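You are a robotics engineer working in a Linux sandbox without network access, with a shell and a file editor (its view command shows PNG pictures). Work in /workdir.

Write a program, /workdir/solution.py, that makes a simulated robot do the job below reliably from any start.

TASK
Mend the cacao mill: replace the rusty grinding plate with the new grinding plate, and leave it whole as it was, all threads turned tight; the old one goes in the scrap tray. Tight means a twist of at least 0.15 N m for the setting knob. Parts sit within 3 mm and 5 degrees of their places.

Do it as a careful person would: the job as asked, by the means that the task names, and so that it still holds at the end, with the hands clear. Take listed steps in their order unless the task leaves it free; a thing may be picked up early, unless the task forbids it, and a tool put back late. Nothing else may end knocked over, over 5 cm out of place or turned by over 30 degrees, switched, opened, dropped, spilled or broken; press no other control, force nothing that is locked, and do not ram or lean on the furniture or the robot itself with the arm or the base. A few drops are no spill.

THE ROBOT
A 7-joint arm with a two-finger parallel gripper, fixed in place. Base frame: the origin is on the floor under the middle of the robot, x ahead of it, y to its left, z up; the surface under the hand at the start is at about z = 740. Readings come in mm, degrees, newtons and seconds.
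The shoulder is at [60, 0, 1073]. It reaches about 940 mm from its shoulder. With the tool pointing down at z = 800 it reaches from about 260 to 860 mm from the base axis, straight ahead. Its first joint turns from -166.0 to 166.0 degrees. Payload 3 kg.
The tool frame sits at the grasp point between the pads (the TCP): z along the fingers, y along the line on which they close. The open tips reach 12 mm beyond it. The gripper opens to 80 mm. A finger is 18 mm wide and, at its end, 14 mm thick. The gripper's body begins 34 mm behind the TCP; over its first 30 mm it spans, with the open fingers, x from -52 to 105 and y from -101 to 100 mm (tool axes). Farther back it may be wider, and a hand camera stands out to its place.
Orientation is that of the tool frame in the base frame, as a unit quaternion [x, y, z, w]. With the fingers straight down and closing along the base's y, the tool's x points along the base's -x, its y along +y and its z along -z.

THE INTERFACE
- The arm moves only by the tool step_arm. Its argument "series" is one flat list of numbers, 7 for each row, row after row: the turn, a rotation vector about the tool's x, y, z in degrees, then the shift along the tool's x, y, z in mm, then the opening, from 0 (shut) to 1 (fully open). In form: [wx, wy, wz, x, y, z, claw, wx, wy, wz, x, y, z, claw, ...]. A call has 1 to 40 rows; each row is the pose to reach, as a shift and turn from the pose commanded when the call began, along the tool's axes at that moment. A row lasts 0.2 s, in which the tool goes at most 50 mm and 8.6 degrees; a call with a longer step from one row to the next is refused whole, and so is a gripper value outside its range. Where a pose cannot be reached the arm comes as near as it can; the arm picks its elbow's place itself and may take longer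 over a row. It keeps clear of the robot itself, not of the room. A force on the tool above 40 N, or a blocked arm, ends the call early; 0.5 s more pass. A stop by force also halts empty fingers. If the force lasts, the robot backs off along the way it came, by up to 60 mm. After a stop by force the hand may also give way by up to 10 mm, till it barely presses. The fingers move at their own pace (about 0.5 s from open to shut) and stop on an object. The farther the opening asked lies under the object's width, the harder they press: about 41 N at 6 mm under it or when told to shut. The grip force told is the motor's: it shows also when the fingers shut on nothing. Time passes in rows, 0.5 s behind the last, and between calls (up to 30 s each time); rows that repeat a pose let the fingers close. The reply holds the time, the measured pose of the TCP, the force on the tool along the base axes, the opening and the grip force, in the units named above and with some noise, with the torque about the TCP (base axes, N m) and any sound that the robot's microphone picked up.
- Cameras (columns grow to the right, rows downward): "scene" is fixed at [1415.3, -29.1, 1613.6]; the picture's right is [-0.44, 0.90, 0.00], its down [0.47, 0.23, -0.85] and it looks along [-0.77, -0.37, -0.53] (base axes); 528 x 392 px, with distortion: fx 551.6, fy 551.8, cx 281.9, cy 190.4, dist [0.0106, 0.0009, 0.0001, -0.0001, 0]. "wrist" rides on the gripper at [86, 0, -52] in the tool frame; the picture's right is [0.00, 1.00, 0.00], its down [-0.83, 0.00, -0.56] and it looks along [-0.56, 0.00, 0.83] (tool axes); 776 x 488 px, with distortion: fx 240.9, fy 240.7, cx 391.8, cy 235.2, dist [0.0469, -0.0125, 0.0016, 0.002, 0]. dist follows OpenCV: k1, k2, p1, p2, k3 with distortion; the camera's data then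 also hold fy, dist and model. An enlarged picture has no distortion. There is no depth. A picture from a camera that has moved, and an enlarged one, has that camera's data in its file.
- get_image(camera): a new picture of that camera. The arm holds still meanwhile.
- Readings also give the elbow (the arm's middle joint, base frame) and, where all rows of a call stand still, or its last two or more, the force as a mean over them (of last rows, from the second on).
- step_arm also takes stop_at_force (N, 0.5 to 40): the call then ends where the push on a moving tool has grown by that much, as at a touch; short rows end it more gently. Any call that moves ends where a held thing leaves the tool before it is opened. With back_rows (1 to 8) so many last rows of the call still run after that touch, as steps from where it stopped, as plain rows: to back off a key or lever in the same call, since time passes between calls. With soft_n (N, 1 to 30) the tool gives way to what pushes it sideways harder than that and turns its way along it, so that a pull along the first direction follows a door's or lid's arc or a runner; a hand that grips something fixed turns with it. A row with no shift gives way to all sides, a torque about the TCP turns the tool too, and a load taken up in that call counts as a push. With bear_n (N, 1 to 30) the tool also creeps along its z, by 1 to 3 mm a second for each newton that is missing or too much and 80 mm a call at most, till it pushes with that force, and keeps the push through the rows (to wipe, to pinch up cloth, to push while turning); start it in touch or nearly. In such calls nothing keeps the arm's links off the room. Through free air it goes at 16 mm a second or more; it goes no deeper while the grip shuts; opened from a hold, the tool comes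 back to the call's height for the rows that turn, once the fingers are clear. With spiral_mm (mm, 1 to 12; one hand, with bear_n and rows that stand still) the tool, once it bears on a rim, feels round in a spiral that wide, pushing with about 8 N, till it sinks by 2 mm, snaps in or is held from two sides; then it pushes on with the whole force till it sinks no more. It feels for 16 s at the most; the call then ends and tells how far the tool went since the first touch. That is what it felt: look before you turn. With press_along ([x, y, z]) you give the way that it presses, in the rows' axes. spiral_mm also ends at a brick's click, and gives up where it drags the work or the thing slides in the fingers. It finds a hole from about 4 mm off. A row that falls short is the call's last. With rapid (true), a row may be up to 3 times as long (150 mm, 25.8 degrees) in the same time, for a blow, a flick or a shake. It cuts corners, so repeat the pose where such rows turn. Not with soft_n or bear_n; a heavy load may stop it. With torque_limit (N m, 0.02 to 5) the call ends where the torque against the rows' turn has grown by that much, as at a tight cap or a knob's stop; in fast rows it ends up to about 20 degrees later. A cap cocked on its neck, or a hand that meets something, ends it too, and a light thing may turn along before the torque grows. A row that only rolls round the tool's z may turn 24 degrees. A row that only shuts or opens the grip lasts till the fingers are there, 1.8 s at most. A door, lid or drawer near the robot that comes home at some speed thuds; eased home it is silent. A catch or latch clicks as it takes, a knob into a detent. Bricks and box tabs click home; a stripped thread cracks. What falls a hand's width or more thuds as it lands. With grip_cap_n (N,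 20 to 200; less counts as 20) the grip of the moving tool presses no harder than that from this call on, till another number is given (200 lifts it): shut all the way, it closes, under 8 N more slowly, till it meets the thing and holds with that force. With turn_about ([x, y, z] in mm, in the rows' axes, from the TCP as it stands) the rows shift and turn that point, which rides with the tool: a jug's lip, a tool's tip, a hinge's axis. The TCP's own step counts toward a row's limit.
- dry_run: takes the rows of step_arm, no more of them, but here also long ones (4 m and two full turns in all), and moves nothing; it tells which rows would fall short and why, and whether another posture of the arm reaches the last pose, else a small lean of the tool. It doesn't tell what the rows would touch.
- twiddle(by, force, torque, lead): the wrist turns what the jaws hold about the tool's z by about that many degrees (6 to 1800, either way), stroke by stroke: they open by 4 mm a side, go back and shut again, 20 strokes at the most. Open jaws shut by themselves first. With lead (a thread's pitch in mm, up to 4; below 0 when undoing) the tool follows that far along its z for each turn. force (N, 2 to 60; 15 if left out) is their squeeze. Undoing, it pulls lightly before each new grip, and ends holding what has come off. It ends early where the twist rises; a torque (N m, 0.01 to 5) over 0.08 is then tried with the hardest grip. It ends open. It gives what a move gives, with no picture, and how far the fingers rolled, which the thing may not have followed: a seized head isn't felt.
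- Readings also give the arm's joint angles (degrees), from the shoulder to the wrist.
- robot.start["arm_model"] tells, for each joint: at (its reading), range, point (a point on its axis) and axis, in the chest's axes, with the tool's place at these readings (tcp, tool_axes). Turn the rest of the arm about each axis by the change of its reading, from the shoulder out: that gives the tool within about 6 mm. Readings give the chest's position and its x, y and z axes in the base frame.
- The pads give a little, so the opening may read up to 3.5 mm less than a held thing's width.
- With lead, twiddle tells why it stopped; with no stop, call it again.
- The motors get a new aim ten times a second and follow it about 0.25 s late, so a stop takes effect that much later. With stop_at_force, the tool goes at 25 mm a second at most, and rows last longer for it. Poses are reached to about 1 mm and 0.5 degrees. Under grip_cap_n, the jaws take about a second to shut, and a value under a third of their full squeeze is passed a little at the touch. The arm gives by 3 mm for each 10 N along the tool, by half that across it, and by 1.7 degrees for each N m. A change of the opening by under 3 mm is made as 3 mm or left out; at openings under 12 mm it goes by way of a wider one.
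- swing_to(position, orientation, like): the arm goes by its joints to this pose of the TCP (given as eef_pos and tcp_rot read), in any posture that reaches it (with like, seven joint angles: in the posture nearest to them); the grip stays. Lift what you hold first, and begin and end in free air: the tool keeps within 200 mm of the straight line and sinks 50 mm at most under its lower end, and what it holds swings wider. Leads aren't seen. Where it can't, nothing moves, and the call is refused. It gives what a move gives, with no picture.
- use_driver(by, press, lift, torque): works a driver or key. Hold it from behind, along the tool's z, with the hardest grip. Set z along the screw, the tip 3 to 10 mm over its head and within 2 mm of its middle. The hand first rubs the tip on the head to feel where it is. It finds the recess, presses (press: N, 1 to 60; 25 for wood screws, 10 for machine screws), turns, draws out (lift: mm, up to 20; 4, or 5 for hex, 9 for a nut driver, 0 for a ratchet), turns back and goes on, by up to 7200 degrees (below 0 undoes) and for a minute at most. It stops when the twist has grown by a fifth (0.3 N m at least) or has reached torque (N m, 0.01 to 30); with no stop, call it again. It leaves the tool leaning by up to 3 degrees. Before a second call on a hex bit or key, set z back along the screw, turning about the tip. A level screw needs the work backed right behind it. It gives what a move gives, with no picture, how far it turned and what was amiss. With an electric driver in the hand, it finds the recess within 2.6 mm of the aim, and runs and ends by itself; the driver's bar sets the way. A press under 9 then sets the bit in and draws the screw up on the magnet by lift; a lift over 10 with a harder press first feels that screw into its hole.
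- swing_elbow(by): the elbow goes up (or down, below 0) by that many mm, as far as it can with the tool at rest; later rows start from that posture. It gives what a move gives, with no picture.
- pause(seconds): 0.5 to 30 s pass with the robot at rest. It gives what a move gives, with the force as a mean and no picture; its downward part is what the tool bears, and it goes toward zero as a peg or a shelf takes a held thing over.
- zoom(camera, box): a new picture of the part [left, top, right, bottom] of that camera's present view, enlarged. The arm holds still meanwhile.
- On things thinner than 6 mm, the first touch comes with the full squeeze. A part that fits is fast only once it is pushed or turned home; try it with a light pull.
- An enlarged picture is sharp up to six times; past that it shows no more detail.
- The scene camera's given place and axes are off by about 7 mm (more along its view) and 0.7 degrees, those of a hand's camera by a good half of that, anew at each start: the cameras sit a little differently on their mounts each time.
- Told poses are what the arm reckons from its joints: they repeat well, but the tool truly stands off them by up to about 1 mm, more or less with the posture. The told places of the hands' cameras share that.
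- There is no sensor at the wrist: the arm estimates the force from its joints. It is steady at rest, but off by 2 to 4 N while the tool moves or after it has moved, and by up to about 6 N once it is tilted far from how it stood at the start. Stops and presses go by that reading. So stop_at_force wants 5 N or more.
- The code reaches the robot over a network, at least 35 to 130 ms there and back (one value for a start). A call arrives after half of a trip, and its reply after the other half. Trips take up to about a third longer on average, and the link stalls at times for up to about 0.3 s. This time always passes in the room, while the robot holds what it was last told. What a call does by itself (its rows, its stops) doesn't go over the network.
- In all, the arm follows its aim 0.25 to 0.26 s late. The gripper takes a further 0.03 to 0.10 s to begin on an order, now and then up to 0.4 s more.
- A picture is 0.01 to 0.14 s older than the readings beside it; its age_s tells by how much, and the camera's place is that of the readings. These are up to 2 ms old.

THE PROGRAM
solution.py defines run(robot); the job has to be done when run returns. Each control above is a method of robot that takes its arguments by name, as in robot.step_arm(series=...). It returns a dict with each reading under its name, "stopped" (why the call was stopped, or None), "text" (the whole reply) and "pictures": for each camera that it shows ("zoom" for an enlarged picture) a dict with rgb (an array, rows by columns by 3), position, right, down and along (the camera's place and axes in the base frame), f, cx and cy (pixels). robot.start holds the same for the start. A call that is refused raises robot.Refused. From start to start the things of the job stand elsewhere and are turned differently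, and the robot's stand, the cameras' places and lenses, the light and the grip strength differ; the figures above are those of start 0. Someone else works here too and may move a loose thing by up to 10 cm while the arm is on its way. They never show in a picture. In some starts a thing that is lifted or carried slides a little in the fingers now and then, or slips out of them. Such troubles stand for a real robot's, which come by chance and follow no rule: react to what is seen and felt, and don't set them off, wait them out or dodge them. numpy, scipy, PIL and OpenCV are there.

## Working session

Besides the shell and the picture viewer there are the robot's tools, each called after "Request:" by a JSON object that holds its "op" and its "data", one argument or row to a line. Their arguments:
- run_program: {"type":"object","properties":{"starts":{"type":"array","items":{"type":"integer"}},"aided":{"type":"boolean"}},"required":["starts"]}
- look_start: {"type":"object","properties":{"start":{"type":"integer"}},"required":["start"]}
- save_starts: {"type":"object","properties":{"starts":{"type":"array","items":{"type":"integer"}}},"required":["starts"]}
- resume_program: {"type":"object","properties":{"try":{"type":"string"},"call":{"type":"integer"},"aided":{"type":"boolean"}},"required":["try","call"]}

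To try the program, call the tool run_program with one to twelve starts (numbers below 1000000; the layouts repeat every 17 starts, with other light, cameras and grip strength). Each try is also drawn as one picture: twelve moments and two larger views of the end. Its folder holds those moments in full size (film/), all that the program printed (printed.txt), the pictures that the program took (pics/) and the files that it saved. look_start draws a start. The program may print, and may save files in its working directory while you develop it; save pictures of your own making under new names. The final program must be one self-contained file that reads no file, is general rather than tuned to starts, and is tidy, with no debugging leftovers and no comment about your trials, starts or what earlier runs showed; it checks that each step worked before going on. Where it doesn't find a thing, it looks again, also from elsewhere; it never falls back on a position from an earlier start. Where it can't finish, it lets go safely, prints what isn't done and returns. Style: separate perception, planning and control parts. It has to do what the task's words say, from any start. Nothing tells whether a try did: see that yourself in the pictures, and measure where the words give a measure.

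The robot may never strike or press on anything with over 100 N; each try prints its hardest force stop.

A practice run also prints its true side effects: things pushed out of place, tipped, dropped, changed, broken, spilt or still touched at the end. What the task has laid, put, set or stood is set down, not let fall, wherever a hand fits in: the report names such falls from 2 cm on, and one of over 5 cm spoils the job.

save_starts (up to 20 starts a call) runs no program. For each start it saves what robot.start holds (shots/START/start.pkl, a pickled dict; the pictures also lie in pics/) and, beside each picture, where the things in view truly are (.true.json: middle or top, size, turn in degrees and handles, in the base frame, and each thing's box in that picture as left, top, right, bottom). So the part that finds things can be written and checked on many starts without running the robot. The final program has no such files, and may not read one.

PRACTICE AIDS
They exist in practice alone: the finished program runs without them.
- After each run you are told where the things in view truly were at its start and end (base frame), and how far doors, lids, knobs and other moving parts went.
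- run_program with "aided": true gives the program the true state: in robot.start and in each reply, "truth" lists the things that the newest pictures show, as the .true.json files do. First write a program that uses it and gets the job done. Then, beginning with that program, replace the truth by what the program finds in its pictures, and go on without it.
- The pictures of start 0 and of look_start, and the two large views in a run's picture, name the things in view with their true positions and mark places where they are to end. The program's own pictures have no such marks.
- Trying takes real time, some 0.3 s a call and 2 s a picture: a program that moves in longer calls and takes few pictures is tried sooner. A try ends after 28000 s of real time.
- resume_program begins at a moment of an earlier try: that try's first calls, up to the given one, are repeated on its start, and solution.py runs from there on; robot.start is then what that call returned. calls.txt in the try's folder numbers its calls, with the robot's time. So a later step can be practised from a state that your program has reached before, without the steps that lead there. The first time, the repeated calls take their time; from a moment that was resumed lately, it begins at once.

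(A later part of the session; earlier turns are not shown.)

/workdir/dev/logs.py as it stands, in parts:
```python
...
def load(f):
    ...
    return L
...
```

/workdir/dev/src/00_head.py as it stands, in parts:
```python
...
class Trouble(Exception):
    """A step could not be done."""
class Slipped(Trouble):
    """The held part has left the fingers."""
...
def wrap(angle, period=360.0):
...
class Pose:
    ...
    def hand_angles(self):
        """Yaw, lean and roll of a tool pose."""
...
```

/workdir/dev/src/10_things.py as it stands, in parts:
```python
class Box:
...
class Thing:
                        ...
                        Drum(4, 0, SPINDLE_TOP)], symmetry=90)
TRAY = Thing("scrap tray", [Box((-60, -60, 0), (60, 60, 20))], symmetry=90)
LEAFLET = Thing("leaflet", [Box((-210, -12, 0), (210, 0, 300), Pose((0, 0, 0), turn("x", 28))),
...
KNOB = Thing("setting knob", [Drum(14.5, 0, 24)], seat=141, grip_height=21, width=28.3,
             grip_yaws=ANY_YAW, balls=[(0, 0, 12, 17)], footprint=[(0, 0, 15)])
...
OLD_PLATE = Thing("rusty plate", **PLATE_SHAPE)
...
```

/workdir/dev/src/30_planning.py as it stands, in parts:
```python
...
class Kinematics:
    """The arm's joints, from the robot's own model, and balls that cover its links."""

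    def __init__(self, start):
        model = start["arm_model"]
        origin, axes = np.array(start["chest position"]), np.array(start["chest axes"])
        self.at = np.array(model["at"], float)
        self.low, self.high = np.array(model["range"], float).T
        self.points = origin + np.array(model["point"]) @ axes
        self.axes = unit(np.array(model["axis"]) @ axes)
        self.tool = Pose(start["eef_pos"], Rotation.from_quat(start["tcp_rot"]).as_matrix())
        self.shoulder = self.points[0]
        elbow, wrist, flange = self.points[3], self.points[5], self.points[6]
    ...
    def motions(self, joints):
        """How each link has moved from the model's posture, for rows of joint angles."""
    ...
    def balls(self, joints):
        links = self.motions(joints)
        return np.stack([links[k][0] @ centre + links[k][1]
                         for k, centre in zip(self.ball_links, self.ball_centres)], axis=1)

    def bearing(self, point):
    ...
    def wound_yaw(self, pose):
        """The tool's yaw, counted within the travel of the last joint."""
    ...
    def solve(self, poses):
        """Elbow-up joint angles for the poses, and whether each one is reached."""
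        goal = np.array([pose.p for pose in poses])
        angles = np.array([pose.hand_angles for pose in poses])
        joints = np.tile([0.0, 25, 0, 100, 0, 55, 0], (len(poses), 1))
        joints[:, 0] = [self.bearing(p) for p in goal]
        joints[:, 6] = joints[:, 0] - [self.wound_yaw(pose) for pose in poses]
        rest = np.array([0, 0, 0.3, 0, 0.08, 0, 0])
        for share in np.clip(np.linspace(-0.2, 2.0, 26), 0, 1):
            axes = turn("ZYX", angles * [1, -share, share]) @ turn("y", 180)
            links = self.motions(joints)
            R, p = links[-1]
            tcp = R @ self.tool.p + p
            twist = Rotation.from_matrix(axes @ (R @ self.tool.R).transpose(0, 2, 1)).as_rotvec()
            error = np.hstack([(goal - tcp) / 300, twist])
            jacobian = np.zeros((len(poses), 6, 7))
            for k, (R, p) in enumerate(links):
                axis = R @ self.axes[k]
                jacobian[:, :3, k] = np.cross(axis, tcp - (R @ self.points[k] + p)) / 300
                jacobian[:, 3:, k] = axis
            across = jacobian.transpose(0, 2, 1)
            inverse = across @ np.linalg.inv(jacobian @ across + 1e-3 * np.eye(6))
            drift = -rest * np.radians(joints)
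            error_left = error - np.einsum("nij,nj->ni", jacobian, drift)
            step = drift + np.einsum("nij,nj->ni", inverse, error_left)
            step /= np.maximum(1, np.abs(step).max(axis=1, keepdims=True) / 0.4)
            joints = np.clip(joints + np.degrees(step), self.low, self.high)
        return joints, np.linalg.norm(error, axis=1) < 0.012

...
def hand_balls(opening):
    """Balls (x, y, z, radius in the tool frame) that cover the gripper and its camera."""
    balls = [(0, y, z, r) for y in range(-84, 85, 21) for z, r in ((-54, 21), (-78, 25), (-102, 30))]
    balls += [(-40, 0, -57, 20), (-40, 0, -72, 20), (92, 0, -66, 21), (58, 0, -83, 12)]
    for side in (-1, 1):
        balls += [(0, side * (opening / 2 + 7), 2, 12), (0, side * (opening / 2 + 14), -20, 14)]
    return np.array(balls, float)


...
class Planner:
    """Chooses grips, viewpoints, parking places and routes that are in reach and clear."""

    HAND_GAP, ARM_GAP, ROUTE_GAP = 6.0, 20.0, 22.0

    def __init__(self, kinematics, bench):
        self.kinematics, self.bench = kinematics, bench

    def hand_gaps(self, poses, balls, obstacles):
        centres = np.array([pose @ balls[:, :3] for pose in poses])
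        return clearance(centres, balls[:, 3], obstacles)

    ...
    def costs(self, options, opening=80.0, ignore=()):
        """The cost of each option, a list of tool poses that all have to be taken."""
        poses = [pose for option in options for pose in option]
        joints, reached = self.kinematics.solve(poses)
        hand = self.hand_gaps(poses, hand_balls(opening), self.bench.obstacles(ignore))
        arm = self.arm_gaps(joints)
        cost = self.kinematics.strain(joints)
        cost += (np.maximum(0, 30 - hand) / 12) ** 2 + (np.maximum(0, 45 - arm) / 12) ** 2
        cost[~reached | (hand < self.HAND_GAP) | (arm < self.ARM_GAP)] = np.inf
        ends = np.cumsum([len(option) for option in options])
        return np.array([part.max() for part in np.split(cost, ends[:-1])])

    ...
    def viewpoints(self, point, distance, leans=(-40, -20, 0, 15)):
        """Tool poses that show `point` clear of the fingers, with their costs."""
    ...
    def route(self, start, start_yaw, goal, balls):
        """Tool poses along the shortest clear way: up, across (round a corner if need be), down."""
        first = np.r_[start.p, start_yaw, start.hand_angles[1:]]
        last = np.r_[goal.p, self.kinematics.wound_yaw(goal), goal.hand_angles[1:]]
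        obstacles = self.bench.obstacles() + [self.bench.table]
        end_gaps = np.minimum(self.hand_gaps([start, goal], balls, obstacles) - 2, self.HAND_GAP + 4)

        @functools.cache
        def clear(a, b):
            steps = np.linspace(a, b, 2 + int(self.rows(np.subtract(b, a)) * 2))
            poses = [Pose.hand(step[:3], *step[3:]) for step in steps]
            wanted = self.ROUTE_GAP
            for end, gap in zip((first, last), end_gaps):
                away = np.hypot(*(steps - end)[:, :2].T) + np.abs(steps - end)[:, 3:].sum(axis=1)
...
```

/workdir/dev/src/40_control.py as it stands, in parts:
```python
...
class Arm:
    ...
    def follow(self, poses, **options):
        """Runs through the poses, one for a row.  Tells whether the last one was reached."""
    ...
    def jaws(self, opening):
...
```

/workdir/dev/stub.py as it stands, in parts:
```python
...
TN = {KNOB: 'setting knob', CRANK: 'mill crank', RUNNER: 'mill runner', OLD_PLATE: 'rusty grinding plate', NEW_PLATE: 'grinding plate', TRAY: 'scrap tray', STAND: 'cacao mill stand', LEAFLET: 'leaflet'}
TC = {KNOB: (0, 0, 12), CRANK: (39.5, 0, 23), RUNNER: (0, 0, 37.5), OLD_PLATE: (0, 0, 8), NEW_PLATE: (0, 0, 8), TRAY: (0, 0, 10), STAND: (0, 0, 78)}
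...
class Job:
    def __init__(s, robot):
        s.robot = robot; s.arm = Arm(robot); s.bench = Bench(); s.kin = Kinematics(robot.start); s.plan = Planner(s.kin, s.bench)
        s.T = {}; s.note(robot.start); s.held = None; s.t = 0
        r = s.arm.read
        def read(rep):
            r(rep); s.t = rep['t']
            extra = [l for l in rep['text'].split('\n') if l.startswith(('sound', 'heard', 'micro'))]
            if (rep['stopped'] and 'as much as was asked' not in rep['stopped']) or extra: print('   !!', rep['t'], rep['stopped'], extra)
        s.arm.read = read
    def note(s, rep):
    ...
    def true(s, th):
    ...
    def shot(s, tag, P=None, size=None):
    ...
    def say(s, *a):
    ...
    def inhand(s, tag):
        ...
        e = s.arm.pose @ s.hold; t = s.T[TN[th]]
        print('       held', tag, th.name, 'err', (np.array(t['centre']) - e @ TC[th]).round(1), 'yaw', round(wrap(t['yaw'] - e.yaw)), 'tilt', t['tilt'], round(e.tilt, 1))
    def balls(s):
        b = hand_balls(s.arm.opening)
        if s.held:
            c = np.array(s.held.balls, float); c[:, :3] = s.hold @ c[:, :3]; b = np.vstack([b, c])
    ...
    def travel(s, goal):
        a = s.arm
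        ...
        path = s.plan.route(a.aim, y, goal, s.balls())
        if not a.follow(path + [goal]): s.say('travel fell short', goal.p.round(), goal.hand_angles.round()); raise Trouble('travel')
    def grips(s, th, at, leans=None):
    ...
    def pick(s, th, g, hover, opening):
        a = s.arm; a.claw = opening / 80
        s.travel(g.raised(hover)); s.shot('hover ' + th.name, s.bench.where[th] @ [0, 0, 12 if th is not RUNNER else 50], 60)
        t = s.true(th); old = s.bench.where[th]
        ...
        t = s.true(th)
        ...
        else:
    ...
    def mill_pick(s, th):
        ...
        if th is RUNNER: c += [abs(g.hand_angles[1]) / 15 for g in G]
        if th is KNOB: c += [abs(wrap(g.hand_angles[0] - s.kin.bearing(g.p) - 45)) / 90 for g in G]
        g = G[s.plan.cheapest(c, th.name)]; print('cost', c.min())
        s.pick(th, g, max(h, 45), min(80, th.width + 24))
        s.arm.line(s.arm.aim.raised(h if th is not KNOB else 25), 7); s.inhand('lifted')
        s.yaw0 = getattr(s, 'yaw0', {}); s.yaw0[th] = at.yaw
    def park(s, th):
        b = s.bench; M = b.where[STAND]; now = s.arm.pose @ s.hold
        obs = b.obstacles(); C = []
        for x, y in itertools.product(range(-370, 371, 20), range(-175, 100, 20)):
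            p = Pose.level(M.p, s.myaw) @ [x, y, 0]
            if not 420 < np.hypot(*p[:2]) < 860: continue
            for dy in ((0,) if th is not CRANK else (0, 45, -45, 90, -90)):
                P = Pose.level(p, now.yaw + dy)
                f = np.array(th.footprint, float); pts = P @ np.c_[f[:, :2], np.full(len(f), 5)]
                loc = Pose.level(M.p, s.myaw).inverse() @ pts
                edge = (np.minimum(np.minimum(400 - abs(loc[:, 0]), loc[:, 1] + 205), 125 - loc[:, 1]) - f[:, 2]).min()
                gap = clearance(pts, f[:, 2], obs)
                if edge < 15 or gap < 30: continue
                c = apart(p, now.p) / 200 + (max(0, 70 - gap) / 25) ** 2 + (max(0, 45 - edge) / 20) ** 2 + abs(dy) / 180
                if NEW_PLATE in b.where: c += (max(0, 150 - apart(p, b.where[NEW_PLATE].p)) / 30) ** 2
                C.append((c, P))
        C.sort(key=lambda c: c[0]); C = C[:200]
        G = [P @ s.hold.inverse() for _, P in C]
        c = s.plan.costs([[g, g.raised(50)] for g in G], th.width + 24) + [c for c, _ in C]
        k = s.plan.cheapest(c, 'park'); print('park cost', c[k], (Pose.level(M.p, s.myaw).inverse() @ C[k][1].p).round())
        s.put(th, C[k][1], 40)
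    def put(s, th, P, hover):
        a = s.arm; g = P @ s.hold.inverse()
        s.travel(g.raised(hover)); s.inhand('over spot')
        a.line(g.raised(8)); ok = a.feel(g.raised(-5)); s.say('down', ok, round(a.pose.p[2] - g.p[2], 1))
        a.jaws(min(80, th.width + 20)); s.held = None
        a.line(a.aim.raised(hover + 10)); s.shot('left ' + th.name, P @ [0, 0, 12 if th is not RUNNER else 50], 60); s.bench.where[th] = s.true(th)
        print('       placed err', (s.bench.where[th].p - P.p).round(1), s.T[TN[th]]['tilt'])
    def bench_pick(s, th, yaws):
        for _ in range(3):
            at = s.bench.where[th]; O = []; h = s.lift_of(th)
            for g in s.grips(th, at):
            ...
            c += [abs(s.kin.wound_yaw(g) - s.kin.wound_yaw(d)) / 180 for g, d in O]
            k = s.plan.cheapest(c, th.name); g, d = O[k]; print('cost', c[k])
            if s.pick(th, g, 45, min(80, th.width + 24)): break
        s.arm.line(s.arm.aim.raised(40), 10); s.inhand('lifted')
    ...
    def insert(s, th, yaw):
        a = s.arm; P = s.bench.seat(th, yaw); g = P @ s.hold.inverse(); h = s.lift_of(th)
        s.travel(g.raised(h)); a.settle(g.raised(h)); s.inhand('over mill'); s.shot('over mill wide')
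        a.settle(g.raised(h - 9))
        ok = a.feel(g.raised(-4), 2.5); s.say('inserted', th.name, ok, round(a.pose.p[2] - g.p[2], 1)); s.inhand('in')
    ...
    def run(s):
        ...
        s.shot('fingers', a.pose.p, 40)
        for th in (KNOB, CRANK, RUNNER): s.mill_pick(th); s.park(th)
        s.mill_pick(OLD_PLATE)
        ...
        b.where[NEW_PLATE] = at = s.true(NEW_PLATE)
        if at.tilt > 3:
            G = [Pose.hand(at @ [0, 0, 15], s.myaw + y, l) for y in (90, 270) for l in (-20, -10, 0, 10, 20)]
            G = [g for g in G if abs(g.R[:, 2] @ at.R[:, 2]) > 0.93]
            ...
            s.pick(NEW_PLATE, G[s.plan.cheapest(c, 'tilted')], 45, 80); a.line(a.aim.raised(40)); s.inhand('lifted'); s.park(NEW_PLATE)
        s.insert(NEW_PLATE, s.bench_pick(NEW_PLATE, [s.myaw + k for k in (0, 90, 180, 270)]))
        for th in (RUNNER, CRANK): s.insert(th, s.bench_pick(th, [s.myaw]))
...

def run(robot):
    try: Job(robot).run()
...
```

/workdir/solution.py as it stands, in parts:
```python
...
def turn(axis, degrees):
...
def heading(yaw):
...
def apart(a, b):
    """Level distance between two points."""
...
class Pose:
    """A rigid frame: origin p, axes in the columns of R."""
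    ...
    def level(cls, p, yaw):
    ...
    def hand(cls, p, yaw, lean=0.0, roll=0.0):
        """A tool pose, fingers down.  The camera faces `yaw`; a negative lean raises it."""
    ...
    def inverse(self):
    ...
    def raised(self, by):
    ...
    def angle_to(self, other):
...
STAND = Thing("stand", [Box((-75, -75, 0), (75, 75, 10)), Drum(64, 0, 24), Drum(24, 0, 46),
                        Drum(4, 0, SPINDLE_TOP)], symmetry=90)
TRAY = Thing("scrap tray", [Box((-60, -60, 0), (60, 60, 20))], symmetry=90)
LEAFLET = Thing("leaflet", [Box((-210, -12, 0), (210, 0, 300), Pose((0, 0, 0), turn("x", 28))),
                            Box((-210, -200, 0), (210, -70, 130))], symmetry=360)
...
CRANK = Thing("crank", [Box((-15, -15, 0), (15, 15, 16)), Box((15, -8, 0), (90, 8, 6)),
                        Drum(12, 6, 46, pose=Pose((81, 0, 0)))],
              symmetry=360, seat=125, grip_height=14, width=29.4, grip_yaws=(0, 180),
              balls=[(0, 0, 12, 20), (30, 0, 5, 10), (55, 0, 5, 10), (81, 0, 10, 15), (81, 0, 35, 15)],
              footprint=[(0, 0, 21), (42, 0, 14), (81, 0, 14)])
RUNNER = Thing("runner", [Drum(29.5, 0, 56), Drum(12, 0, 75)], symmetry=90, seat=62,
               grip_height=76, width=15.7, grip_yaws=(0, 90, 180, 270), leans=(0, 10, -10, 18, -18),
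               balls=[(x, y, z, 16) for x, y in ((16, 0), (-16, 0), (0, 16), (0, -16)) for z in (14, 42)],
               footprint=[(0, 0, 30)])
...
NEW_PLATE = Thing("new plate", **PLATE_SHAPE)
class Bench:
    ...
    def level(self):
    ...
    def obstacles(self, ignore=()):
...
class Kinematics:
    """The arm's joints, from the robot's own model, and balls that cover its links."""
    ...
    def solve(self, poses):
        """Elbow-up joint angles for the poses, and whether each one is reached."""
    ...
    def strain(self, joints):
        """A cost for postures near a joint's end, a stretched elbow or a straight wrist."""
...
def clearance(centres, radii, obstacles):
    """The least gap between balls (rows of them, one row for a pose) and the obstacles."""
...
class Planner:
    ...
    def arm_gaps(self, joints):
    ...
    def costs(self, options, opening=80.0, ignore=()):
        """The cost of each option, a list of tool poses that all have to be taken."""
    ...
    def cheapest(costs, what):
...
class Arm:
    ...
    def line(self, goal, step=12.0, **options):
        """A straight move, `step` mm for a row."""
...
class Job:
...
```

```bash
cd /workdir; python - <<'E'
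p='dev/stub.py'; s=open(p).read()
i=s.index("    def park(s, th):"); j=s.index("    def put(s, th")
s=s[:i]+'''    def park(s, th):
        b = s.bench; M = b.where[STAND]; now = s.arm.pose @ s.hold
        obs = b.obstacles(); C = []; F = Pose.level(M.p, s.myaw)
        busy = [M.p] + [b.where[t].p for t in (TRAY, NEW_PLATE) if t in b.where]
        for x, y in itertools.product(range(-370, 371, 20), range(-175, 100, 20)):
            p = F @ [x, y, 0]
            if not 400 < np.hypot(*p[:2]) < 860: continue
            for dy in ((0,) if th not in (CRANK, NEW_PLATE) else (0, 45, -45, 90, -90)):
                P = Pose.level(p, now.yaw + dy)
                f = np.array(th.footprint, float); pts = P @ np.c_[f[:, :2], np.full(len(f), 5)]
                loc = F.inverse() @ pts
                edge = (np.minimum(np.minimum(400 - abs(loc[:, 0]), loc[:, 1] + 205), 125 - loc[:, 1]) - f[:, 2]).min()
                gap = clearance(pts, f[:, 2], obs)
                if edge < 15 or gap < 30: continue
                c = apart(p, now.p) / 150 + (max(0, 70 - gap) / 25) ** 2 + (max(0, 50 - edge) / 20) ** 2 + abs(dy) / 180
                c += sum((max(0, (200 if th is RUNNER else 150) - apart(p, q)) / 40) ** 2 for q in busy)
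                C.append((c, P))
        C.sort(key=lambda c: c[0]); C = C[:250]
        G = [P @ s.hold.inverse() for _, P in C]
        c = s.plan.costs([[g, g.raised(50)] for g in G], th.width + 24) + [c for c, _ in C]
        k = s.plan.cheapest(c, 'park'); print('park cost', c[k].round(1), (F.inverse() @ C[k][1].p).round())
        s.put(th, C[k][1], 40)
'''+s[j:]
s=s.replace("            k = s.plan.cheapest(c, th.name); g, d = O[k]; print('cost', c[k])\n","""            if th is NEW_PLATE and (at.tilt > 3 or c.min() > 12) and _ < 3:
                print('RELAY', c.min())
                G = [Pose.hand(at @ [0, 0, 15], at.yaw + y, l) for y in range(0, 360, 5) for l in (-30, -20, -10, 0, 10, 20, 30)]
                G = [g for g in G if abs(g.R[:, 1] @ at.R[:, 2]) < 0.03 and abs((at.R.T @ g.R[:, 2])[2]) > 0.8]
                c = s.plan.costs([[g, g.raised(45)] for g in G], 74, ignore=(NEW_PLATE,)) + [(1 + g.R[:, 2] @ at.R[:, 2]) * 10 for g in G]
                if s.pick(NEW_PLATE, G[s.plan.cheapest(c, 'tilted')], 45, 74):
                    s.arm.line(s.arm.aim.raised(40)); s.inhand('lifted'); s.park(NEW_PLATE)
                continue
            k = s.plan.cheapest(c, th.name); g, d = O[k]; print('cost', c[k].round(1))
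""").replace("for _ in range(3):\n            at = s.bench","for _ in range(6):\n            at = s.bench")
i=s.index("        if at.tilt > 3:\n            G"); j=s.index("        s.insert(NEW_PLATE")
s=s[:i]+s[j:]
s=s.replace("print('cost', c.min())","print('cost', c.min().round(1))")
open(p,'w').write(s)
E
cat > dev/mock.py <<'E'
"""Kinematic stand-in for the robot, with truth, for planning tests."""
import sys,json,glob,pickle,time,numpy as np
from scipy.spatial.transform import Rotation
sys.path.insert(0,'/workdir')
import solution as S
class Mock:
    class Refused(Exception): pass
    def __init__(s,i):
        s.start=pickle.load(open(f'/workdir/shots/{i}/start.pkl','rb')); T={}
        for f in glob.glob(f'/workdir/shots/{i}/pics/*.true.json'):
            for t in json.load(open(f))['things']: T[t['name']]=t
        m=T['mill runner']
        if 'leaflet' not in T: T['leaflet']=dict(name='leaflet',centre=list(S.Pose.level(m['centre'],m['yaw'])@[40,325,22]),yaw=m['yaw'],tilt=0)
        s.T=T; s.start['truth']=list(T.values()); s.kin=S.Kinematics(s.start); s.pose=s.kin.tool; s.t=0; s.o=80; s.held=None
    def rep(s,stopped=None):
        q,ok=s.kin.solve([s.pose])
        if s.held:
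            t=s.T[s.held]; P=s.pose@s.hold; t['centre']=list(P.p); t['yaw']=P.yaw; t['tilt']=0 if P.tilt<8 else P.tilt
        return {'t':s.t,'eef_pos':s.pose.p,'tcp_rot':Rotation.from_matrix(s.pose.R).as_quat(),'joint angles':q[0],'ft_force':[0,0,0],'opening':round(s.o),'stopped':stopped,'text':'','truth':[dict(t) for t in s.T.values()],'finger_force':0,'wrist_torque':0}
    def step_arm(s,series,**k):
        r=np.array(series).reshape(-1,7); assert len(r)<=40 and (r[:,6]<=1).all()
        Ps=[S.Pose()]+[S.Pose(x[3:6],Rotation.from_rotvec(x[:3],degrees=True).as_matrix()) for x in r]
        for a,b in zip(Ps,Ps[1:]): assert np.linalg.norm(a.p-b.p)<50 and a.angle_to(b)<8.6
        s.pose=s.pose@Ps[-1]; s.t+=.2*len(r)+.5; s.o=r[-1,6]*80
        if 'stop_at_force' in k and s.held: s.pose=s.pose.raised(4.5)
        if s.o==0 and not s.held:
            n=min((n for n in ('setting knob','mill crank','mill runner','rusty grinding plate','grinding plate')),key=lambda n:np.linalg.norm(s.top(n)-s.pose.p))
            th=[k for k,v in S.TN.items() if v==n][0]; t=s.T[n]; s.held=n; s.w=th.width; R=S.turn('z',t['yaw'])
            if t['tilt']>8: R=Rotation.from_rotvec(-t['tilt']*S.heading(s.T['mill runner']['yaw'] if not hasattr(s,'my') else s.my),degrees=True).as_matrix()@R
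            s.hold=s.pose.inverse()@S.Pose(t['centre'],R)
        if not hasattr(s,'my'): s.my=s.T['mill runner']['yaw']
        if s.o>0: s.held=None
        if s.held: s.o=s.w
        return s.rep()
    def top(s,n):
        th=[k for k,v in S.TN.items() if v==n][0]; t=s.T[n]
        return np.array(t['centre'])+S.turn('z',t['yaw'])@(np.array([0,0,th.grip_height])-S.TC[th])
    def twiddle(s,**k): return s.rep('done')
    def get_image(s,**k): return dict(s.rep(),pictures={'wrist':{'rgb':np.zeros((4,4,3),np.uint8)},'zoom':{'rgb':np.zeros((4,4,3),np.uint8)}})
    zoom=get_image
if __name__=='__main__':
    import os; os.chdir('/tmp')
    for i in map(int,sys.argv[1:]):
        print('=== start',i); t=time.time(); S.run(Mock(i)); print('took',round(time.time()-t))
E
cat > dev/build_aided.sh <<'E'
cd /workdir; cat dev/src/00* dev/src/10* dev/src/30* dev/src/40* dev/stub.py > solution.py
E
sh dev/build_aided.sh; (python dev/mock.py 0 1 2 3 4 5 6 7 8 > /tmp/m1.txt &  python dev/mock.py 9 10 11 12 13 14 15 16 > /tmp/m2.txt; wait); cat /tmp/m1.txt /tmp/m2.txt | grep -E "===|cost|Trouble|took|RELAY|Error" | tr '\n' ' ' | sed 's/===/\n===/g; s/park cost/P/g; s/cost/c/g; s/  */ /g'
```

```text
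=== start 0 c 2.0 P 1.3 [-130. -135. 0.] c 1.0 P 2.4 [ 70. -155. 0.] g = G[s.plan.cheapest(c, th.name)]; print('c', c.min().round(1)) raise Trouble(f"no clear way to {what}") solution.Trouble: no clear way to runner took 2 
=== start 1 c 2.3 P 1.1 [-170. 5. 0.] c 0.0 P 2.2 [-290. -15. 0.] g = G[s.plan.cheapest(c, th.name)]; print('c', c.min().round(1)) raise Trouble(f"no clear way to {what}") solution.Trouble: no clear way to runner took 2 
=== start 2 c 2.4 P 1.1 [-170. 5. 0.] c 0.0 P 2.3 [-250. -55. 0.] g = G[s.plan.cheapest(c, th.name)]; print('c', c.min().round(1)) raise Trouble(f"no clear way to {what}") solution.Trouble: no clear way to runner took 2 
=== start 3 c 2.0 P 1.4 [ 130. -135. 0.] c 1.0 P 2.4 [ -50. -155. 0.] g = G[s.plan.cheapest(c, th.name)]; print('c', c.min().round(1)) raise Trouble(f"no clear way to {what}") solution.Trouble: no clear way to runner took 2 
=== start 4 c 2.0 P 1.7 [ -50. -155. 0.] c 1.0 P 2.4 [ 70. -155. 0.] g = G[s.plan.cheapest(c, th.name)]; print('c', c.min().round(1)) raise Trouble(f"no clear way to {what}") solution.Trouble: no clear way to runner took 2 
=== start 5 c 3.2 P 1.3 [ 130. -135. 0.] c 2.4 P 2.5 [ -50. -155. 0.] g = G[s.plan.cheapest(c, th.name)]; print('c', c.min().round(1)) raise Trouble(f"no clear way to {what}") solution.Trouble: no clear way to runner took 2 
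=== start 6 c 2.3 P 1.2 [-150. 45. 0.] c 0.0 P 3.5 [150. 45. 0.] g = G[s.plan.cheapest(c, th.name)]; print('c', c.min().round(1)) raise Trouble(f"no clear way to {what}") solution.Trouble: no clear way to runner took 2 
=== start 7 c 2.4 P 1.1 [-170. -15. 0.] c 0.8 P 2.3 [ 150. -135. 0.] g = G[s.plan.cheapest(c, th.name)]; print('c', c.min().round(1)) raise Trouble(f"no clear way to {what}") solution.Trouble: no clear way to runner took 2 
=== start 8 c 2.0 P 1.1 [-170. -15. 0.] c 1.0 P 1.7 [-210. -135. 0.] g = G[s.plan.cheapest(c, th.name)]; print('c', c.min().round(1)) raise Trouble(f"no clear way to {what}") solution.Trouble: no clear way to runner took 2 
=== start 9 c 2.0 P 1.4 [ 130. -135. 0.] c 1.0 P 2.4 [ -50. -155. 0.] g = G[s.plan.cheapest(c, th.name)]; print('c', c.min().round(1)) raise Trouble(f"no clear way to {what}") solution.Trouble: no clear way to runner took 2 
=== start 10 c 2.1 P 1.2 [-170. -55. 0.] c 1.0 P 2.1 [-110. -135. 0.] g = G[s.plan.cheapest(c, th.name)]; print('c', c.min().round(1)) raise Trouble(f"no clear way to {what}") solution.Trouble: no clear way to runner took 2 
=== start 11 c 3.0 P 1.3 [ 130. -135. 0.] c 2.1 P 2.4 [ -50. -155. 0.] g = G[s.plan.cheapest(c, th.name)]; print('c', c.min().round(1)) raise Trouble(f"no clear way to {what}") solution.Trouble: no clear way to runner took 2 
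=== start 12 c 2.0 P 1.3 [-130. -135. 0.] c 1.0 P 2.4 [ 70. -155. 0.] g = G[s.plan.cheapest(c, th.name)]; print('c', c.min().round(1)) raise Trouble(f"no clear way to {what}") solution.Trouble: no clear way to runner took 2 
=== start 13 c 2.0 P 1.3 [-130. -135. 0.] c 1.0 P 2.4 [ 70. -155. 0.] g = G[s.plan.cheapest(c, th.name)]; print('c', c.min().round(1)) raise Trouble(f"no clear way to {what}") solution.Trouble: no clear way to runner took 2 
=== start 14 c 2.1 P 1.3 [-130. -135. 0.] c 1.0 P 2.5 [ 70. -155. 0.] g = G[s.plan.cheapest(c, th.name)]; print('c', c.min().round(1)) raise Trouble(f"no clear way to {what}") solution.Trouble: no clear way to runner took 2 
=== start 15 c 3.0 P 1.3 [ 130. -135. 0.] c 2.1 P 2.4 [ -50. -155. 0.] g = G[s.plan.cheapest(c, th.name)]; print('c', c.min().round(1)) raise Trouble(f"no clear way to {what}") solution.Trouble: no clear way to runner took 2 
=== start 16 c 2.1 P 1.3 [ 130. -135. 0.] c 1.1 P 2.4 [ -50. -155. 0.] g = G[s.plan.cheapest(c, th.name)]; print('c', c.min().round(1)) raise Trouble(f"no clear way to {what}") solution.Trouble: no clear way to runner took 2 
```

```bash
cd /workdir; python - <<'E'
p='dev/mock.py'; s=open(p).read()
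s=s.replace("n=min((n for n in ('setting knob','mill crank','mill runner','rusty grinding plate','grinding plate')),key=lambda n:np.linalg.norm(s.top(n)-s.pose.p))","n=[n for n in ('setting knob','mill crank','mill runner','rusty grinding plate','grinding plate') if np.linalg.norm(s.top(n)-s.pose.p)<9][0]")
open(p,'w').write(s)
E
cat > dev/mockall.sh <<'E'
cd /workdir; (python dev/mock.py 0 1 2 3 4 5 6 7 8 > /tmp/m1.txt &  python dev/mock.py 9 10 11 12 13 14 15 16 > /tmp/m2.txt; wait); cat /tmp/m1.txt /tmp/m2.txt | grep -E "===|^cost|^park cost|^tray cost|\.Trouble|took|RELAY|Error" | tr '\n' ' ' | sed 's/===/\n===/g; s/park cost/P/g; s/cost/c/g; s/  */ /g; s/ 0\.\]/]/g'
E
sh dev/mockall.sh
```

```text
=== start 0 c 2.0 P 1.3 [-130. -135.] c 1.0 P 2.5 [ 50. -155.] c 0.0 P 5.7 [ -50. -135.] c 0.2 tray c 0.08988189907109197 c 0.8 c 0.0 c 1.1 c 1.9 took 5 
=== start 1 c 2.3 P 1.1 [-170. 5.] c 0.0 P 2.2 [-290. -15.] c 0.0 P 5.1 [-150. -75.] c 0.2 tray c inf solution.Trouble: no clear way to tray took 3 
=== start 2 c 2.4 P 1.1 [-170. 5.] c 0.0 P 2.3 [-250. -55.] c 0.0 P 1.7 [-150. -115.] c 0.1 tray c 0.27944615322294086 c 3.3 c 0.0 c 1.5 c 2.2 took 5 
=== start 3 c 2.0 P 1.4 [ 130. -135.] c 1.0 P 2.4 [-110. -135.] c 0.0 P 5.9 [ 50. -155.] c 0.2 tray c 0.33599720790365917 c 2.3 c 0.0 c 1.3 c 2.1 took 5 
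=== start 4 c 2.0 P 1.7 [ -50. -155.] c 1.0 P 2.4 [ 70. -155.] c 0.0 P 2.9 [330. -35.] c 0.2 tray c 0.2960544210757641 c 2.7 c 0.2 c 1.0 c 2.0 took 4 
=== start 5 c 3.2 P 1.3 [ 130. -135.] c 2.4 P 2.5 [ -50. -155.] c 0.8 P 6.8 [150. -55.] c 0.2 tray c 0.27832090498997575 RELAY 3.2827955690650503 P 6.4 [170. 65.] c 4.2 c 0.8 c 2.5 c 3.1 took 5 
=== start 6 c 2.3 P 1.2 [-150. 45.] c 0.0 P 3.7 [150. 45.] c 0.0 P 3.6 [-250. 65.] c 0.2 tray c 0.36122892856636635 c 3.5 c 0.6 c 1.1 c 2.2 took 5 
=== start 7 c 2.4 P 1.1 [-170. -15.] c 0.8 P 2.2 [ 150. -135.] c 0.0 P 1.6 [-150. -135.] c 0.2 tray c 0.23667716273544992 RELAY inf P 3.0 [170. 65.] c 9.5 c 0.0 c 1.3 c 2.2 took 6 
=== start 8 c 2.0 P 1.1 [-170. -15.] c 1.0 P 1.7 [-210. -135.] c 0.0 P 2.8 [ 130. -135.] c 0.1 tray c 0.039180478747522285 c 0.6 c 0.3 c 1.0 c 1.9 took 5 
=== start 9 c 2.0 P 1.4 [ 130. -135.] c 1.0 P 2.4 [-110. -135.] c 0.0 P 5.7 [ 50. -135.] c 0.2 tray c 0.3356140889345551 c 0.4 c 0.0 c 1.3 c 2.0 took 5 
=== start 10 c 2.1 P 1.2 [-170. -55.] c 1.0 P 2.1 [-110. -135.] c 0.0 P 2.1 [-250. -135.] c 0.2 tray c 1.129473596206965 c 3.8 c 0.0 c 1.0 c 2.0 took 5 
=== start 11 c 3.0 P 1.3 [ 130. -135.] c 2.1 P 2.4 [ -50. -155.] c 0.7 P 7.0 [150. -55.] c 0.2 tray c 1.0640395825298823 c 1.1 c 0.8 c 2.2 c 2.9 took 5 
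=== start 12 c 2.0 P 1.3 [-130. -135.] c 1.0 P 2.4 [ 50. -155.] c 0.0 P 5.7 [ -50. -135.] c 0.2 tray c 0.30247216969630003 c 2.4 c 0.0 c 1.1 c 1.8 took 5 
=== start 13 c 2.0 P 1.3 [-130. -135.] c 1.0 P 2.5 [ 50. -155.] c 0.0 P 3.4 [330. -15.] c 0.2 tray c 0.14873612158825722 c 2.0 c 0.1 c 1.1 c 1.9 took 4 
=== start 14 c 2.1 P 1.3 [-130. -135.] c 1.0 P 2.5 [ 50. -155.] c 0.0 P 5.7 [ -50. -135.] c 0.2 tray c 0.2857274933122632 RELAY 2.7458916862007676 P 1.8 [150. 45.] c 1.9 c 0.0 c 1.1 c 1.9 took 5 
=== start 15 c 3.0 P 1.3 [ 130. -135.] c 2.1 P 2.4 [ -50. -155.] c 0.7 ValueError: operands could not be broadcast together with shapes (0,) (3,) took 2 
=== start 16 c 2.1 P 1.3 [ 130. -135.] c 1.1 P 2.4 [ -50. -155.] c 0.3 P 8.6 [150. -55.] c 0.3 tray c 0.2588028253568446 c 1.5 c 0.3 c 1.1 c 1.9 took 5 
```

```bash
cd /workdir; cat > /tmp/t1.py <<'E'
import sys; sys.path.insert(0,'dev')
from mock import *
from solution import *
m=Mock(1); J=Job(m); b=J.bench; s=J
mm=s.T['mill runner']; s.myaw=mm['yaw']; M=b.where[STAND]=Pose.level(mm['centre'][:2]+[752],mm['yaw'])
t=s.T['leaflet']; b.where[LEAFLET]=Pose.level(t['centre'][:2]+[740],t['yaw']+180)@Pose((0,96,0))
print(s.T['scrap'],s.kin.shoulder)
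c=np.array(s.T['scrap']['top'])+[0,0,17]
for lean in (-42,-30,-20,0,20,30,42):
  for off in (0,20):
    ys=np.arange(0,360,15)
    P=[Pose.hand(c-off*heading(25),y,lean) for y in ys]
    q,ok=s.kin.solve(P); g=s.plan.arm_gaps(q); st=s.kin.strain(q)
    print(lean,off,[(int(y),int(gg),round(float(x),1),int(qq[3])) for y,o,gg,x,qq in zip(ys,ok,g,st,q) if o])
E
python /tmp/t1.py
```

```text
{'name': 'scrap', 'top': [823.0, 375.0, 756.0], 'size': [114.0, 114.0], 'yaw': 90.0} [  60.1   -0.1 1073. ]
-42 0 [(150, -8, inf, 35)]
-42 20 [(180, 5, 3.7, 70), (195, 10, 6.9, 73), (270, -52, inf, 8)]
-30 0 [(165, -46, inf, 6), (255, -27, inf, 15)]
-30 20 [(270, -23, inf, 14)]
-20 0 [(180, -23, inf, 14), (195, 20, 1.7, 44), (210, 20, 1.6, 45), (225, -34, inf, 11)]
-20 20 [(150, 14, 3.0, 37), (255, 20, inf, 45)]
0 0 []
0 20 []
20 0 [(0, -23, inf, 14), (15, 20, 1.7, 44), (30, 20, 1.6, 45), (45, -34, inf, 10), (60, -13, inf, 27)]
20 20 [(75, -35, inf, 8), (330, 14, 3.0, 37)]
30 0 [(75, -28, inf, 15), (345, -46, inf, 6)]
30 20 [(90, -23, inf, 14)]
42 0 [(330, -8, inf, 35)]
42 20 [(0, 5, 3.7, 70), (15, 10, 6.8, 73), (45, 42, 6.1, 72), (90, -52, inf, 8)]
```

```bash
cd /workdir; python - <<'E'
p='dev/src/30_planning.py'; s=open(p).read()
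s=s.replace("""        goal = np.array([pose.p for pose in poses])
""","""        wrists = np.array([pose @ (0, 0, -self.HAND_LENGTH) for pose in poses])
""")
s=s.replace("joints[:, 0] = [self.bearing(p) for p in goal]","joints[:, 0] = [self.bearing(pose.p) for pose in poses]")
s=s.replace("""            links = self.motions(joints)
            R, p = links[-1]
""","""            goal = wrists + self.HAND_LENGTH * axes[:, :, 2]
            links = self.motions(joints)
            R, p = links[-1]
""")
s=s.replace('''cover its links."""
''','''cover its links."""

    HAND_LENGTH = 260.0
''',1)
open(p,'w').write(s)
E
sh dev/build_aided.sh; python /tmp/t1.py; python - <<'E'
import pickle,numpy as np
s=pickle.load(open('/workdir/shots/1/start.pkl','rb')); print(s['arm_model'])
E
```

```text
{'name': 'scrap', 'top': [823.0, 375.0, 756.0], 'size': [114.0, 114.0], 'yaw': 90.0} [  60.1   -0.1 1073. ]
-42 0 [(150, -8, inf, 35), (165, 16, 0.9, 54), (180, 14, 2.6, 62), (195, 13, 6.5, 65), (210, 25, 8.3, 65), (255, 4, 1.7, 47)]
-42 20 [(150, 15, 0.9, 53), (165, 11, 0.5, 64), (180, 4, 3.9, 71), (195, 10, 7.0, 73), (210, 31, 7.0, 74), (255, 34, 0.5, 60), (270, 0, 2.2, 43)]
-30 0 [(165, 21, 1.6, 46), (180, 30, 0.7, 54), (195, 34, 0.9, 58), (210, 38, 1.5, 59), (255, -8, inf, 36)]
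-30 20 [(150, 29, 1.2, 48), (165, 36, 0.3, 59), (180, 36, 0.4, 65), (195, 43, 1.5, 68), (210, 48, 2.5, 69), (255, 35, 2.8, 54), (270, -4, 3.0, 37)]
-20 0 [(180, 9, 2.8, 38), (195, 20, 1.7, 44), (210, 20, 1.6, 45), (225, 11, inf, 42)]
-20 20 [(150, 14, 3.0, 37), (165, 41, 0.9, 50), (180, 47, 0.4, 56), (195, 51, 0.2, 59), (210, 54, 0.6, 59), (225, 51, inf, 57), (255, 20, inf, 45)]
0 0 []
0 20 []
20 0 [(0, 10, 2.8, 38), (15, 20, 1.7, 44), (30, 20, 1.6, 45), (45, 11, 2.1, 42), (60, -13, inf, 28)]
20 20 [(0, 47, 0.4, 56), (15, 51, 0.2, 59), (30, 54, 0.2, 59), (45, 51, 0.3, 57), (60, 40, 0.6, 53), (75, 19, 1.6, 45), (330, 14, 3.0, 37), (345, 41, 0.9, 50)]
30 0 [(0, 30, 0.7, 54), (15, 34, 0.9, 58), (30, 38, 1.1, 59), (45, 35, 0.7, 57), (60, 22, 1.0, 51), (75, -8, 3.3, 36), (345, 21, 1.6, 46)]
30 20 [(0, 36, 0.4, 65), (15, 43, 1.5, 68), (30, 48, 1.8, 69), (45, 53, 1.0, 67), (60, 51, 0.2, 63), (75, 35, 0.6, 55), (90, -4, 3.0, 37), (330, 29, 1.2, 48), (345, 36, 0.3, 59)]
42 0 [(0, 14, 2.6, 62), (15, 13, 6.5, 65), (30, 25, 7.6, 65), (45, 26, 4.6, 64), (60, 22, 1.1, 58), (75, 4, 1.7, 47), (330, -8, inf, 35), (345, 16, 1.0, 54)]
42 20 [(0, 4, 3.9, 71), (15, 10, 6.9, 73), (30, 31, 6.1, 74), (45, 42, 6.3, 73), (60, 41, 1.6, 68), (75, 34, 0.5, 60), (90, 0, 2.2, 43), (330, 15, 0.9, 53), (345, 11, 0.5, 64)]
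{'at': [24.15, -15.77, 0.92, 120.59, 0.23, 75.16, 24.99], 'range': [[-164.0, 164.0], [-99.0, 99.0], [-164.0, 164.0], [6.0, 174.0], [-164.0, 164.0], [-33.0, 179.0], [-209.0, 119.0]], 'point': [[60.0, 0.0, 0.0], [60.0, 0.0, 0.0], [-18.4, -35.1, 304.1], [53.5, -1.5, 326.5], [409.0, 164.5, 308.1], [409.0, 164.5, 308.1], [488.8, 201.7, 201.1]], 'axis': [[0.0, 0.0, 1.0], [-0.4092, 0.9125, 0.0], [-0.2481, -0.1112, 0.9623], [-0.4232, 0.906, -0.0044], [0.8764, 0.4082, -0.2557], [-0.4223, 0.9065, -0.0005], [0.0006, -0.0002, -1.0]], 'slides': [False, False, False, False, False, False, False], 'tcp': [488.9, 201.6, 101.1], 'tool_axes': [[-1.0, 0.0001, -0.0006], [0.0001, 1.0, -0.0002], [0.0006, -0.0002, -1.0]]}
```

```bash
cd /workdir; python - <<'E'
p='dev/src/10_things.py'; s=open(p).read()
s=s.replace('''TRAY = Thing("scrap tray", [Box((-60, -60, 0), (60, 60, 20))], symmetry=90)''','''TRAY = Thing("scrap tray", [Box((57, -60, 0), (60, 60, 20), Pose.level((0, 0, 0), side))
                            for side in (0, 90, 180, 270)], symmetry=90)''')
open(p,'w').write(s)
p='dev/src/30_planning.py'; s=open(p).read()
s=s.replace('''    balls += [(-40, 0, -57, 20), (-40, 0, -72, 20), (92, 0, -66, 21), (58, 0, -83, 12)]
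''','''    balls += [(-43, y, z, 12) for y in (-14, 0, 14) for z in (-54, -74)]
    balls += [(92, 0, -66, 21), (58, 0, -83, 12)]
''').replace("(0, side * (opening / 2 + 7), 2, 12)","(0, side * (opening / 2 + 5), 2, 12)")
s=s.replace("HAND_GAP, ARM_GAP, ROUTE_GAP = 6.0, 20.0, 22.0","HAND_GAP, ARM_GAP, ROUTE_GAP = 3.0, 20.0, 22.0").replace("self.HAND_GAP + 4)","10)")
s=s.replace("cost += (np.maximum(0, 30 - hand) / 12) ** 2 + (np.maximum(0, 45 - arm) / 12) ** 2","cost += 20 / np.clip(hand, 1, 40) + (np.maximum(0, 45 - arm) / 12) ** 2")
open(p,'w').write(s)

p='dev/stub.py'; s=open(p).read()
s=s.replace("400 < np.hypot(*p[:2]) < 860","400 < np.hypot(*p[:2]) < 880").replace("edge < 15 or gap < 30","edge < 15 or gap < 20 or (TRAY in b.where and apart(p, b.where[TRAY].p) < 80)")
s=s.replace("for q in busy)","for q in busy[th is not RUNNER and th is not NEW_PLATE:])")
s=s.replace("C = C[:250]","C = C[:400]")
i=s.index("        for th in (KNOB, CRANK, RUNNER): s.mill_pick"); j=s.index("def run(robot)")
s=s[:i]+'''        def tray():
            s.shot('tray wide'); t = s.T['scrap']; b.where[TRAY] = T = Pose.level(t['top'][:2] + [752], t['yaw'])
            O = [Pose.level(T @ [x, y, 4], w) for w in range(0, 360, 10) for x in (-16, 0, 16) for y in (-16, 0, 16)]; G = [P @ s.hold.inverse() for P in O]
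            c = s.plan.costs([[g, g.raised(50)] for g in G], 66) + [abs(s.kin.wound_yaw(g) - s.kin.wound_yaw(a.pose)) / 180 + apart(P.p, T.p) / 20 for g, P in zip(G, O)]
            k = s.plan.cheapest(c, 'tray'); print('tray cost', c[k].round(1), (T.inverse() @ O[k].p).round(), round(wrap(G[k].hand_angles[0] - T.yaw, 90)))
            s.travel(G[k].raised(50)); s.shot('over tray wide'); t = s.T['scrap']
            if apart(t['top'], T.p) > 3: print('   MOVED tray', np.array(t['top']) - T.p); return tray()
            s.put(OLD_PLATE, O[k], 50, 66)
        def step(th, then):
            for k in range(4):
                try:
                    if then == 'fit': s.insert(th, s.bench_pick(th, [None] if th is KNOB else [s.myaw + k for k in ((0, 90, 180, 270) if th is NEW_PLATE else (0,))]))
                    else: s.mill_pick(th); then()
                    return
                except Slipped:
                    s.say('SLIPPED', th.name); s.held = None; s.robot.pause(seconds=1); s.shot('slipped'); s.note(s.robot.get_image(camera='scene'))
                    print('   now', s.T[TN[th]]); b.where[th] = s.true(th); a.jaws(80); a.line(a.aim.raised(30))
                    P, c = s.plan.viewpoints(b.where[th].p, 200); c += [p.angle_to(a.pose) / 60 for p in P]
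                    s.travel(P[s.plan.cheapest(c, 'view')]); s.shot('fallen wide'); s.shot('fallen', np.array(s.T[TN[th]]['centre']), 60); print('   now', s.T[TN[th]]); b.where[th] = s.true(th)
                    if s.T[TN[th]]['tilt'] > 25: raise Trouble('tipped')
        for th in (KNOB, CRANK, RUNNER): step(th, lambda: s.park(th))
        step(OLD_PLATE, tray)
        b.where[NEW_PLATE] = s.true(NEW_PLATE)
        for th in (NEW_PLATE, RUNNER, CRANK, KNOB): step(th, 'fit')

'''+s[j:]
s=s.replace("def put(s, th, P, hover):","def put(s, th, P, hover, op=None):").replace("""        a.jaws(min(80, th.width + 20)); s.held = None
        a.line(a.aim.raised(hover + 10))""","""        s.held = None; a.jaws(op or min(80, th.width + 20))
        a.line(a.aim.raised(hover + 10))""")
s=s.replace("""        s.travel(g.raised(hover)); s.inhand('over spot')
""","""        s.travel(g.raised(hover)); s.shot('over spot wide'); s.inhand('over spot'); g = P @ s.hold.inverse()
""")
s=s.replace("""s.inhand('over mill'); s.shot('over mill wide')
""","""s.inhand('over mill'); s.shot('over mill wide'); g = P @ s.hold.inverse(); a.line(g.raised(h))
""")
s=s.replace("""round(e.tilt, 1))
""","""round(e.tilt, 1))
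        if np.linalg.norm(np.array(t['centre']) - e @ TC[th]) > 2.2 and not tag in ('in', 'spiral'):
            print('   SLID', th.name); s.hold = s.arm.pose.inverse() @ Pose(np.array(t['centre']) - e.R @ TC[th], e.R)
""")
s=s.replace("""print('   !!', rep['t'], rep['stopped'], extra)
""","""print('   !!', rep['t'], rep['text'] if 'thread' not in str(rep['stopped']) else rep['stopped'])
            if s.held and s.arm.claw == 0 and rep['opening'] < s.held.width - 8 and 'fingers rolled' not in rep: s.arm.aim = s.arm.pose; raise Slipped()
""")
s=s.replace("""        if not a.follow(path + [goal]): s.say""","""        if not a.follow(path + [goal]): a.jaws(a.claw * 80); s.say""")
s=s.replace("""        if th is KNOB:
            for k in range(4):
                r = a.twiddle(by=1080""","""        s.held = None
        if th is KNOB:
            for k in range(4):
                r = a.twiddle(by=1080""")
s=s.replace("s.travel(g.raised(hover)); s.shot('hover '","s.travel(g.raised(hover)); s.shot('hover wide'); s.shot('hover '")
s=s.replace("""        g = G[s.plan.cheapest(c, th.name)]; print('cost', c.min().round(1))
        s.pick(th, g, max(h, 45), min(80, th.width + 24))
""","""        g = G[s.plan.cheapest(c, th.name)]; print('cost', c.min().round(1))
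        if not s.pick(th, g, max(h, 45), min(80, th.width + 24)): return s.mill_pick(th)
""")
open(p,'w').write(s)
E
sh dev/build_aided.sh; sh dev/mockall.sh
```

```text
=== start 0 c 1.7 P 1.8 [-130. -135.] c 1.5 P 3.1 [ 50. -155.] c 0.5 P 6.2 [ -50. -135.] c 0.7 tray c 4.9 [ 0. 16. 4.] 0 c 2.0 c 1.0 c 2.3 c 2.1 took 5 
=== start 1 c 2.0 P 1.6 [-170. 5.] c 0.5 P 2.7 [-290. -15.] c 0.5 P 5.6 [-150. -75.] c 0.7 tray c 16.6 [ 0. 16. 4.] 25 RELAY 2.8204984359129117 P 3.1 [150. 45.] c 4.4 c 1.7 c 1.3 c 2.4 took 10 
=== start 2 c 2.0 P 1.6 [-170. 25.] c 0.5 P 2.6 [-230. -55.] c 0.5 P 2.5 [-290. 45.] c 0.6 tray c 5.5 [-16. 0. 4.] -25 c 3.1 c 1.0 c 2.5 c 2.4 took 6 
=== start 3 c 1.8 P 2.1 [ 130. -135.] c 1.5 P 3.0 [-110. -155.] c 0.5 P 6.5 [ 50. -155.] c 0.7 tray c 5.5 [-16. -0. 4.] 5 c 2.4 c 1.0 c 2.1 c 2.5 took 5 
=== start 4 c 1.8 P 2.3 [ -70. -155.] c 1.5 P 3.0 [ 70. -155.] c 0.5 P 3.4 [330. -35.] c 0.7 tray c 5.9 [ 0. -16. 4.] 18 c 2.6 c 1.2 c 2.1 c 2.3 took 6 
=== start 5 c 3.0 P 1.9 [ 150. -135.] c 2.9 P 3.1 [ -50. -155.] c 1.3 P 7.6 [150. -55.] c 0.8 tray c 5.1 [ 0. 16. 4.] 0 RELAY 4.709966285431251 P 5.6 [170. 65.] c 3.7 c 1.8 c 3.7 c 3.4 took 7 
=== start 6 c 1.9 P 1.7 [-170. 45.] c 0.5 P 4.0 [150. -35.] c 0.5 P 5.5 [-250. 65.] c 0.7 tray c 5.8 [-16. 0. 4.] -20 c 4.2 c 1.6 c 2.5 c 2.5 took 7 
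=== start 7 c 2.0 P 1.6 [-170. -15.] c 1.3 P 2.7 [ 150. -135.] c 0.5 P 2.1 [-150. -135.] c 0.7 tray c 5.1 [16. 0. 4.] 0 RELAY inf P 2.8 [150. 45.] c 10.6 c 1.0 c 2.4 c 2.4 took 7 
=== start 8 c 1.7 P 1.7 [-170. -55.] c 1.5 P 2.7 [-110. -135.] c 0.5 P 2.6 [-250. -135.] c 0.6 tray c 4.8 [-0. 16. 4.] 0 c 1.6 c 1.0 c 2.1 c 2.2 took 6 
=== start 9 c 1.8 P 2.1 [ 130. -135.] c 1.5 P 3.0 [-110. -155.] c 0.5 P 6.2 [ 50. -135.] c 0.7 tray c 5.5 [-16. -0. 4.] 5 c 1.5 c 1.0 c 2.1 c 2.5 took 5 
=== start 10 c 1.8 P 1.7 [-170. -55.] c 1.5 P 2.7 [-110. -135.] c 0.5 P 2.6 [-250. -135.] c 0.7 tray c 6.2 [-16. 0. 4.] -1 c 3.6 c 1.0 c 2.1 c 2.3 took 6 
=== start 11 c 2.7 P 1.9 [ 150. -135.] c 2.6 P 3.1 [ -50. -155.] c 1.2 P 7.8 [150. -55.] c 0.7 tray c 6.1 [ 0. 16. 4.] 5 c 2.1 c 1.8 c 3.4 c 3.2 took 6 
=== start 12 c 1.7 P 1.8 [-130. -135.] c 1.5 P 3.1 [ 70. -155.] c 0.5 P 5.6 [ -30. -155.] c 0.7 tray c 5.1 [-16. 0. 4.] 0 c 2.5 c 1.0 c 2.2 c 2.1 took 6 
=== start 13 c 1.7 P 1.8 [-130. -135.] c 1.5 P 3.1 [ 50. -155.] c 0.5 P 3.9 [330. -15.] c 0.7 tray c 5.2 [16. 0. 4.] 1 c 2.6 c 1.1 c 2.3 c 2.1 took 6 
=== start 14 c 1.8 P 1.8 [-130. -135.] c 1.5 P 3.2 [ 50. -155.] c 0.5 P 6.2 [ -50. -135.] c 0.7 tray c 5.1 [-16. 0. 4.] 0 RELAY 3.0383669029993206 P 2.4 [150. 45.] c 2.2 c 1.0 c 2.3 c 2.2 took 7 
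=== start 15 c 2.7 P 1.9 [ 150. -135.] c 2.6 P 3.1 [ -50. -155.] c 1.2 P 12.8 [ 230. -155.] c 0.7 tray c 5.9 [-16. 0. 4.] -25 c 2.8 c 2.7 c 3.4 c 3.2 took 5 
=== start 16 c 1.8 P 2.0 [ 150. -135.] c 1.6 P 3.0 [ -70. -155.] c 0.8 P 7.2 [ 70. -135.] c 0.8 tray c 5.5 [ 0. 16. 4.] -5 c 2.7 c 1.3 c 2.2 c 2.3 took 5 
```

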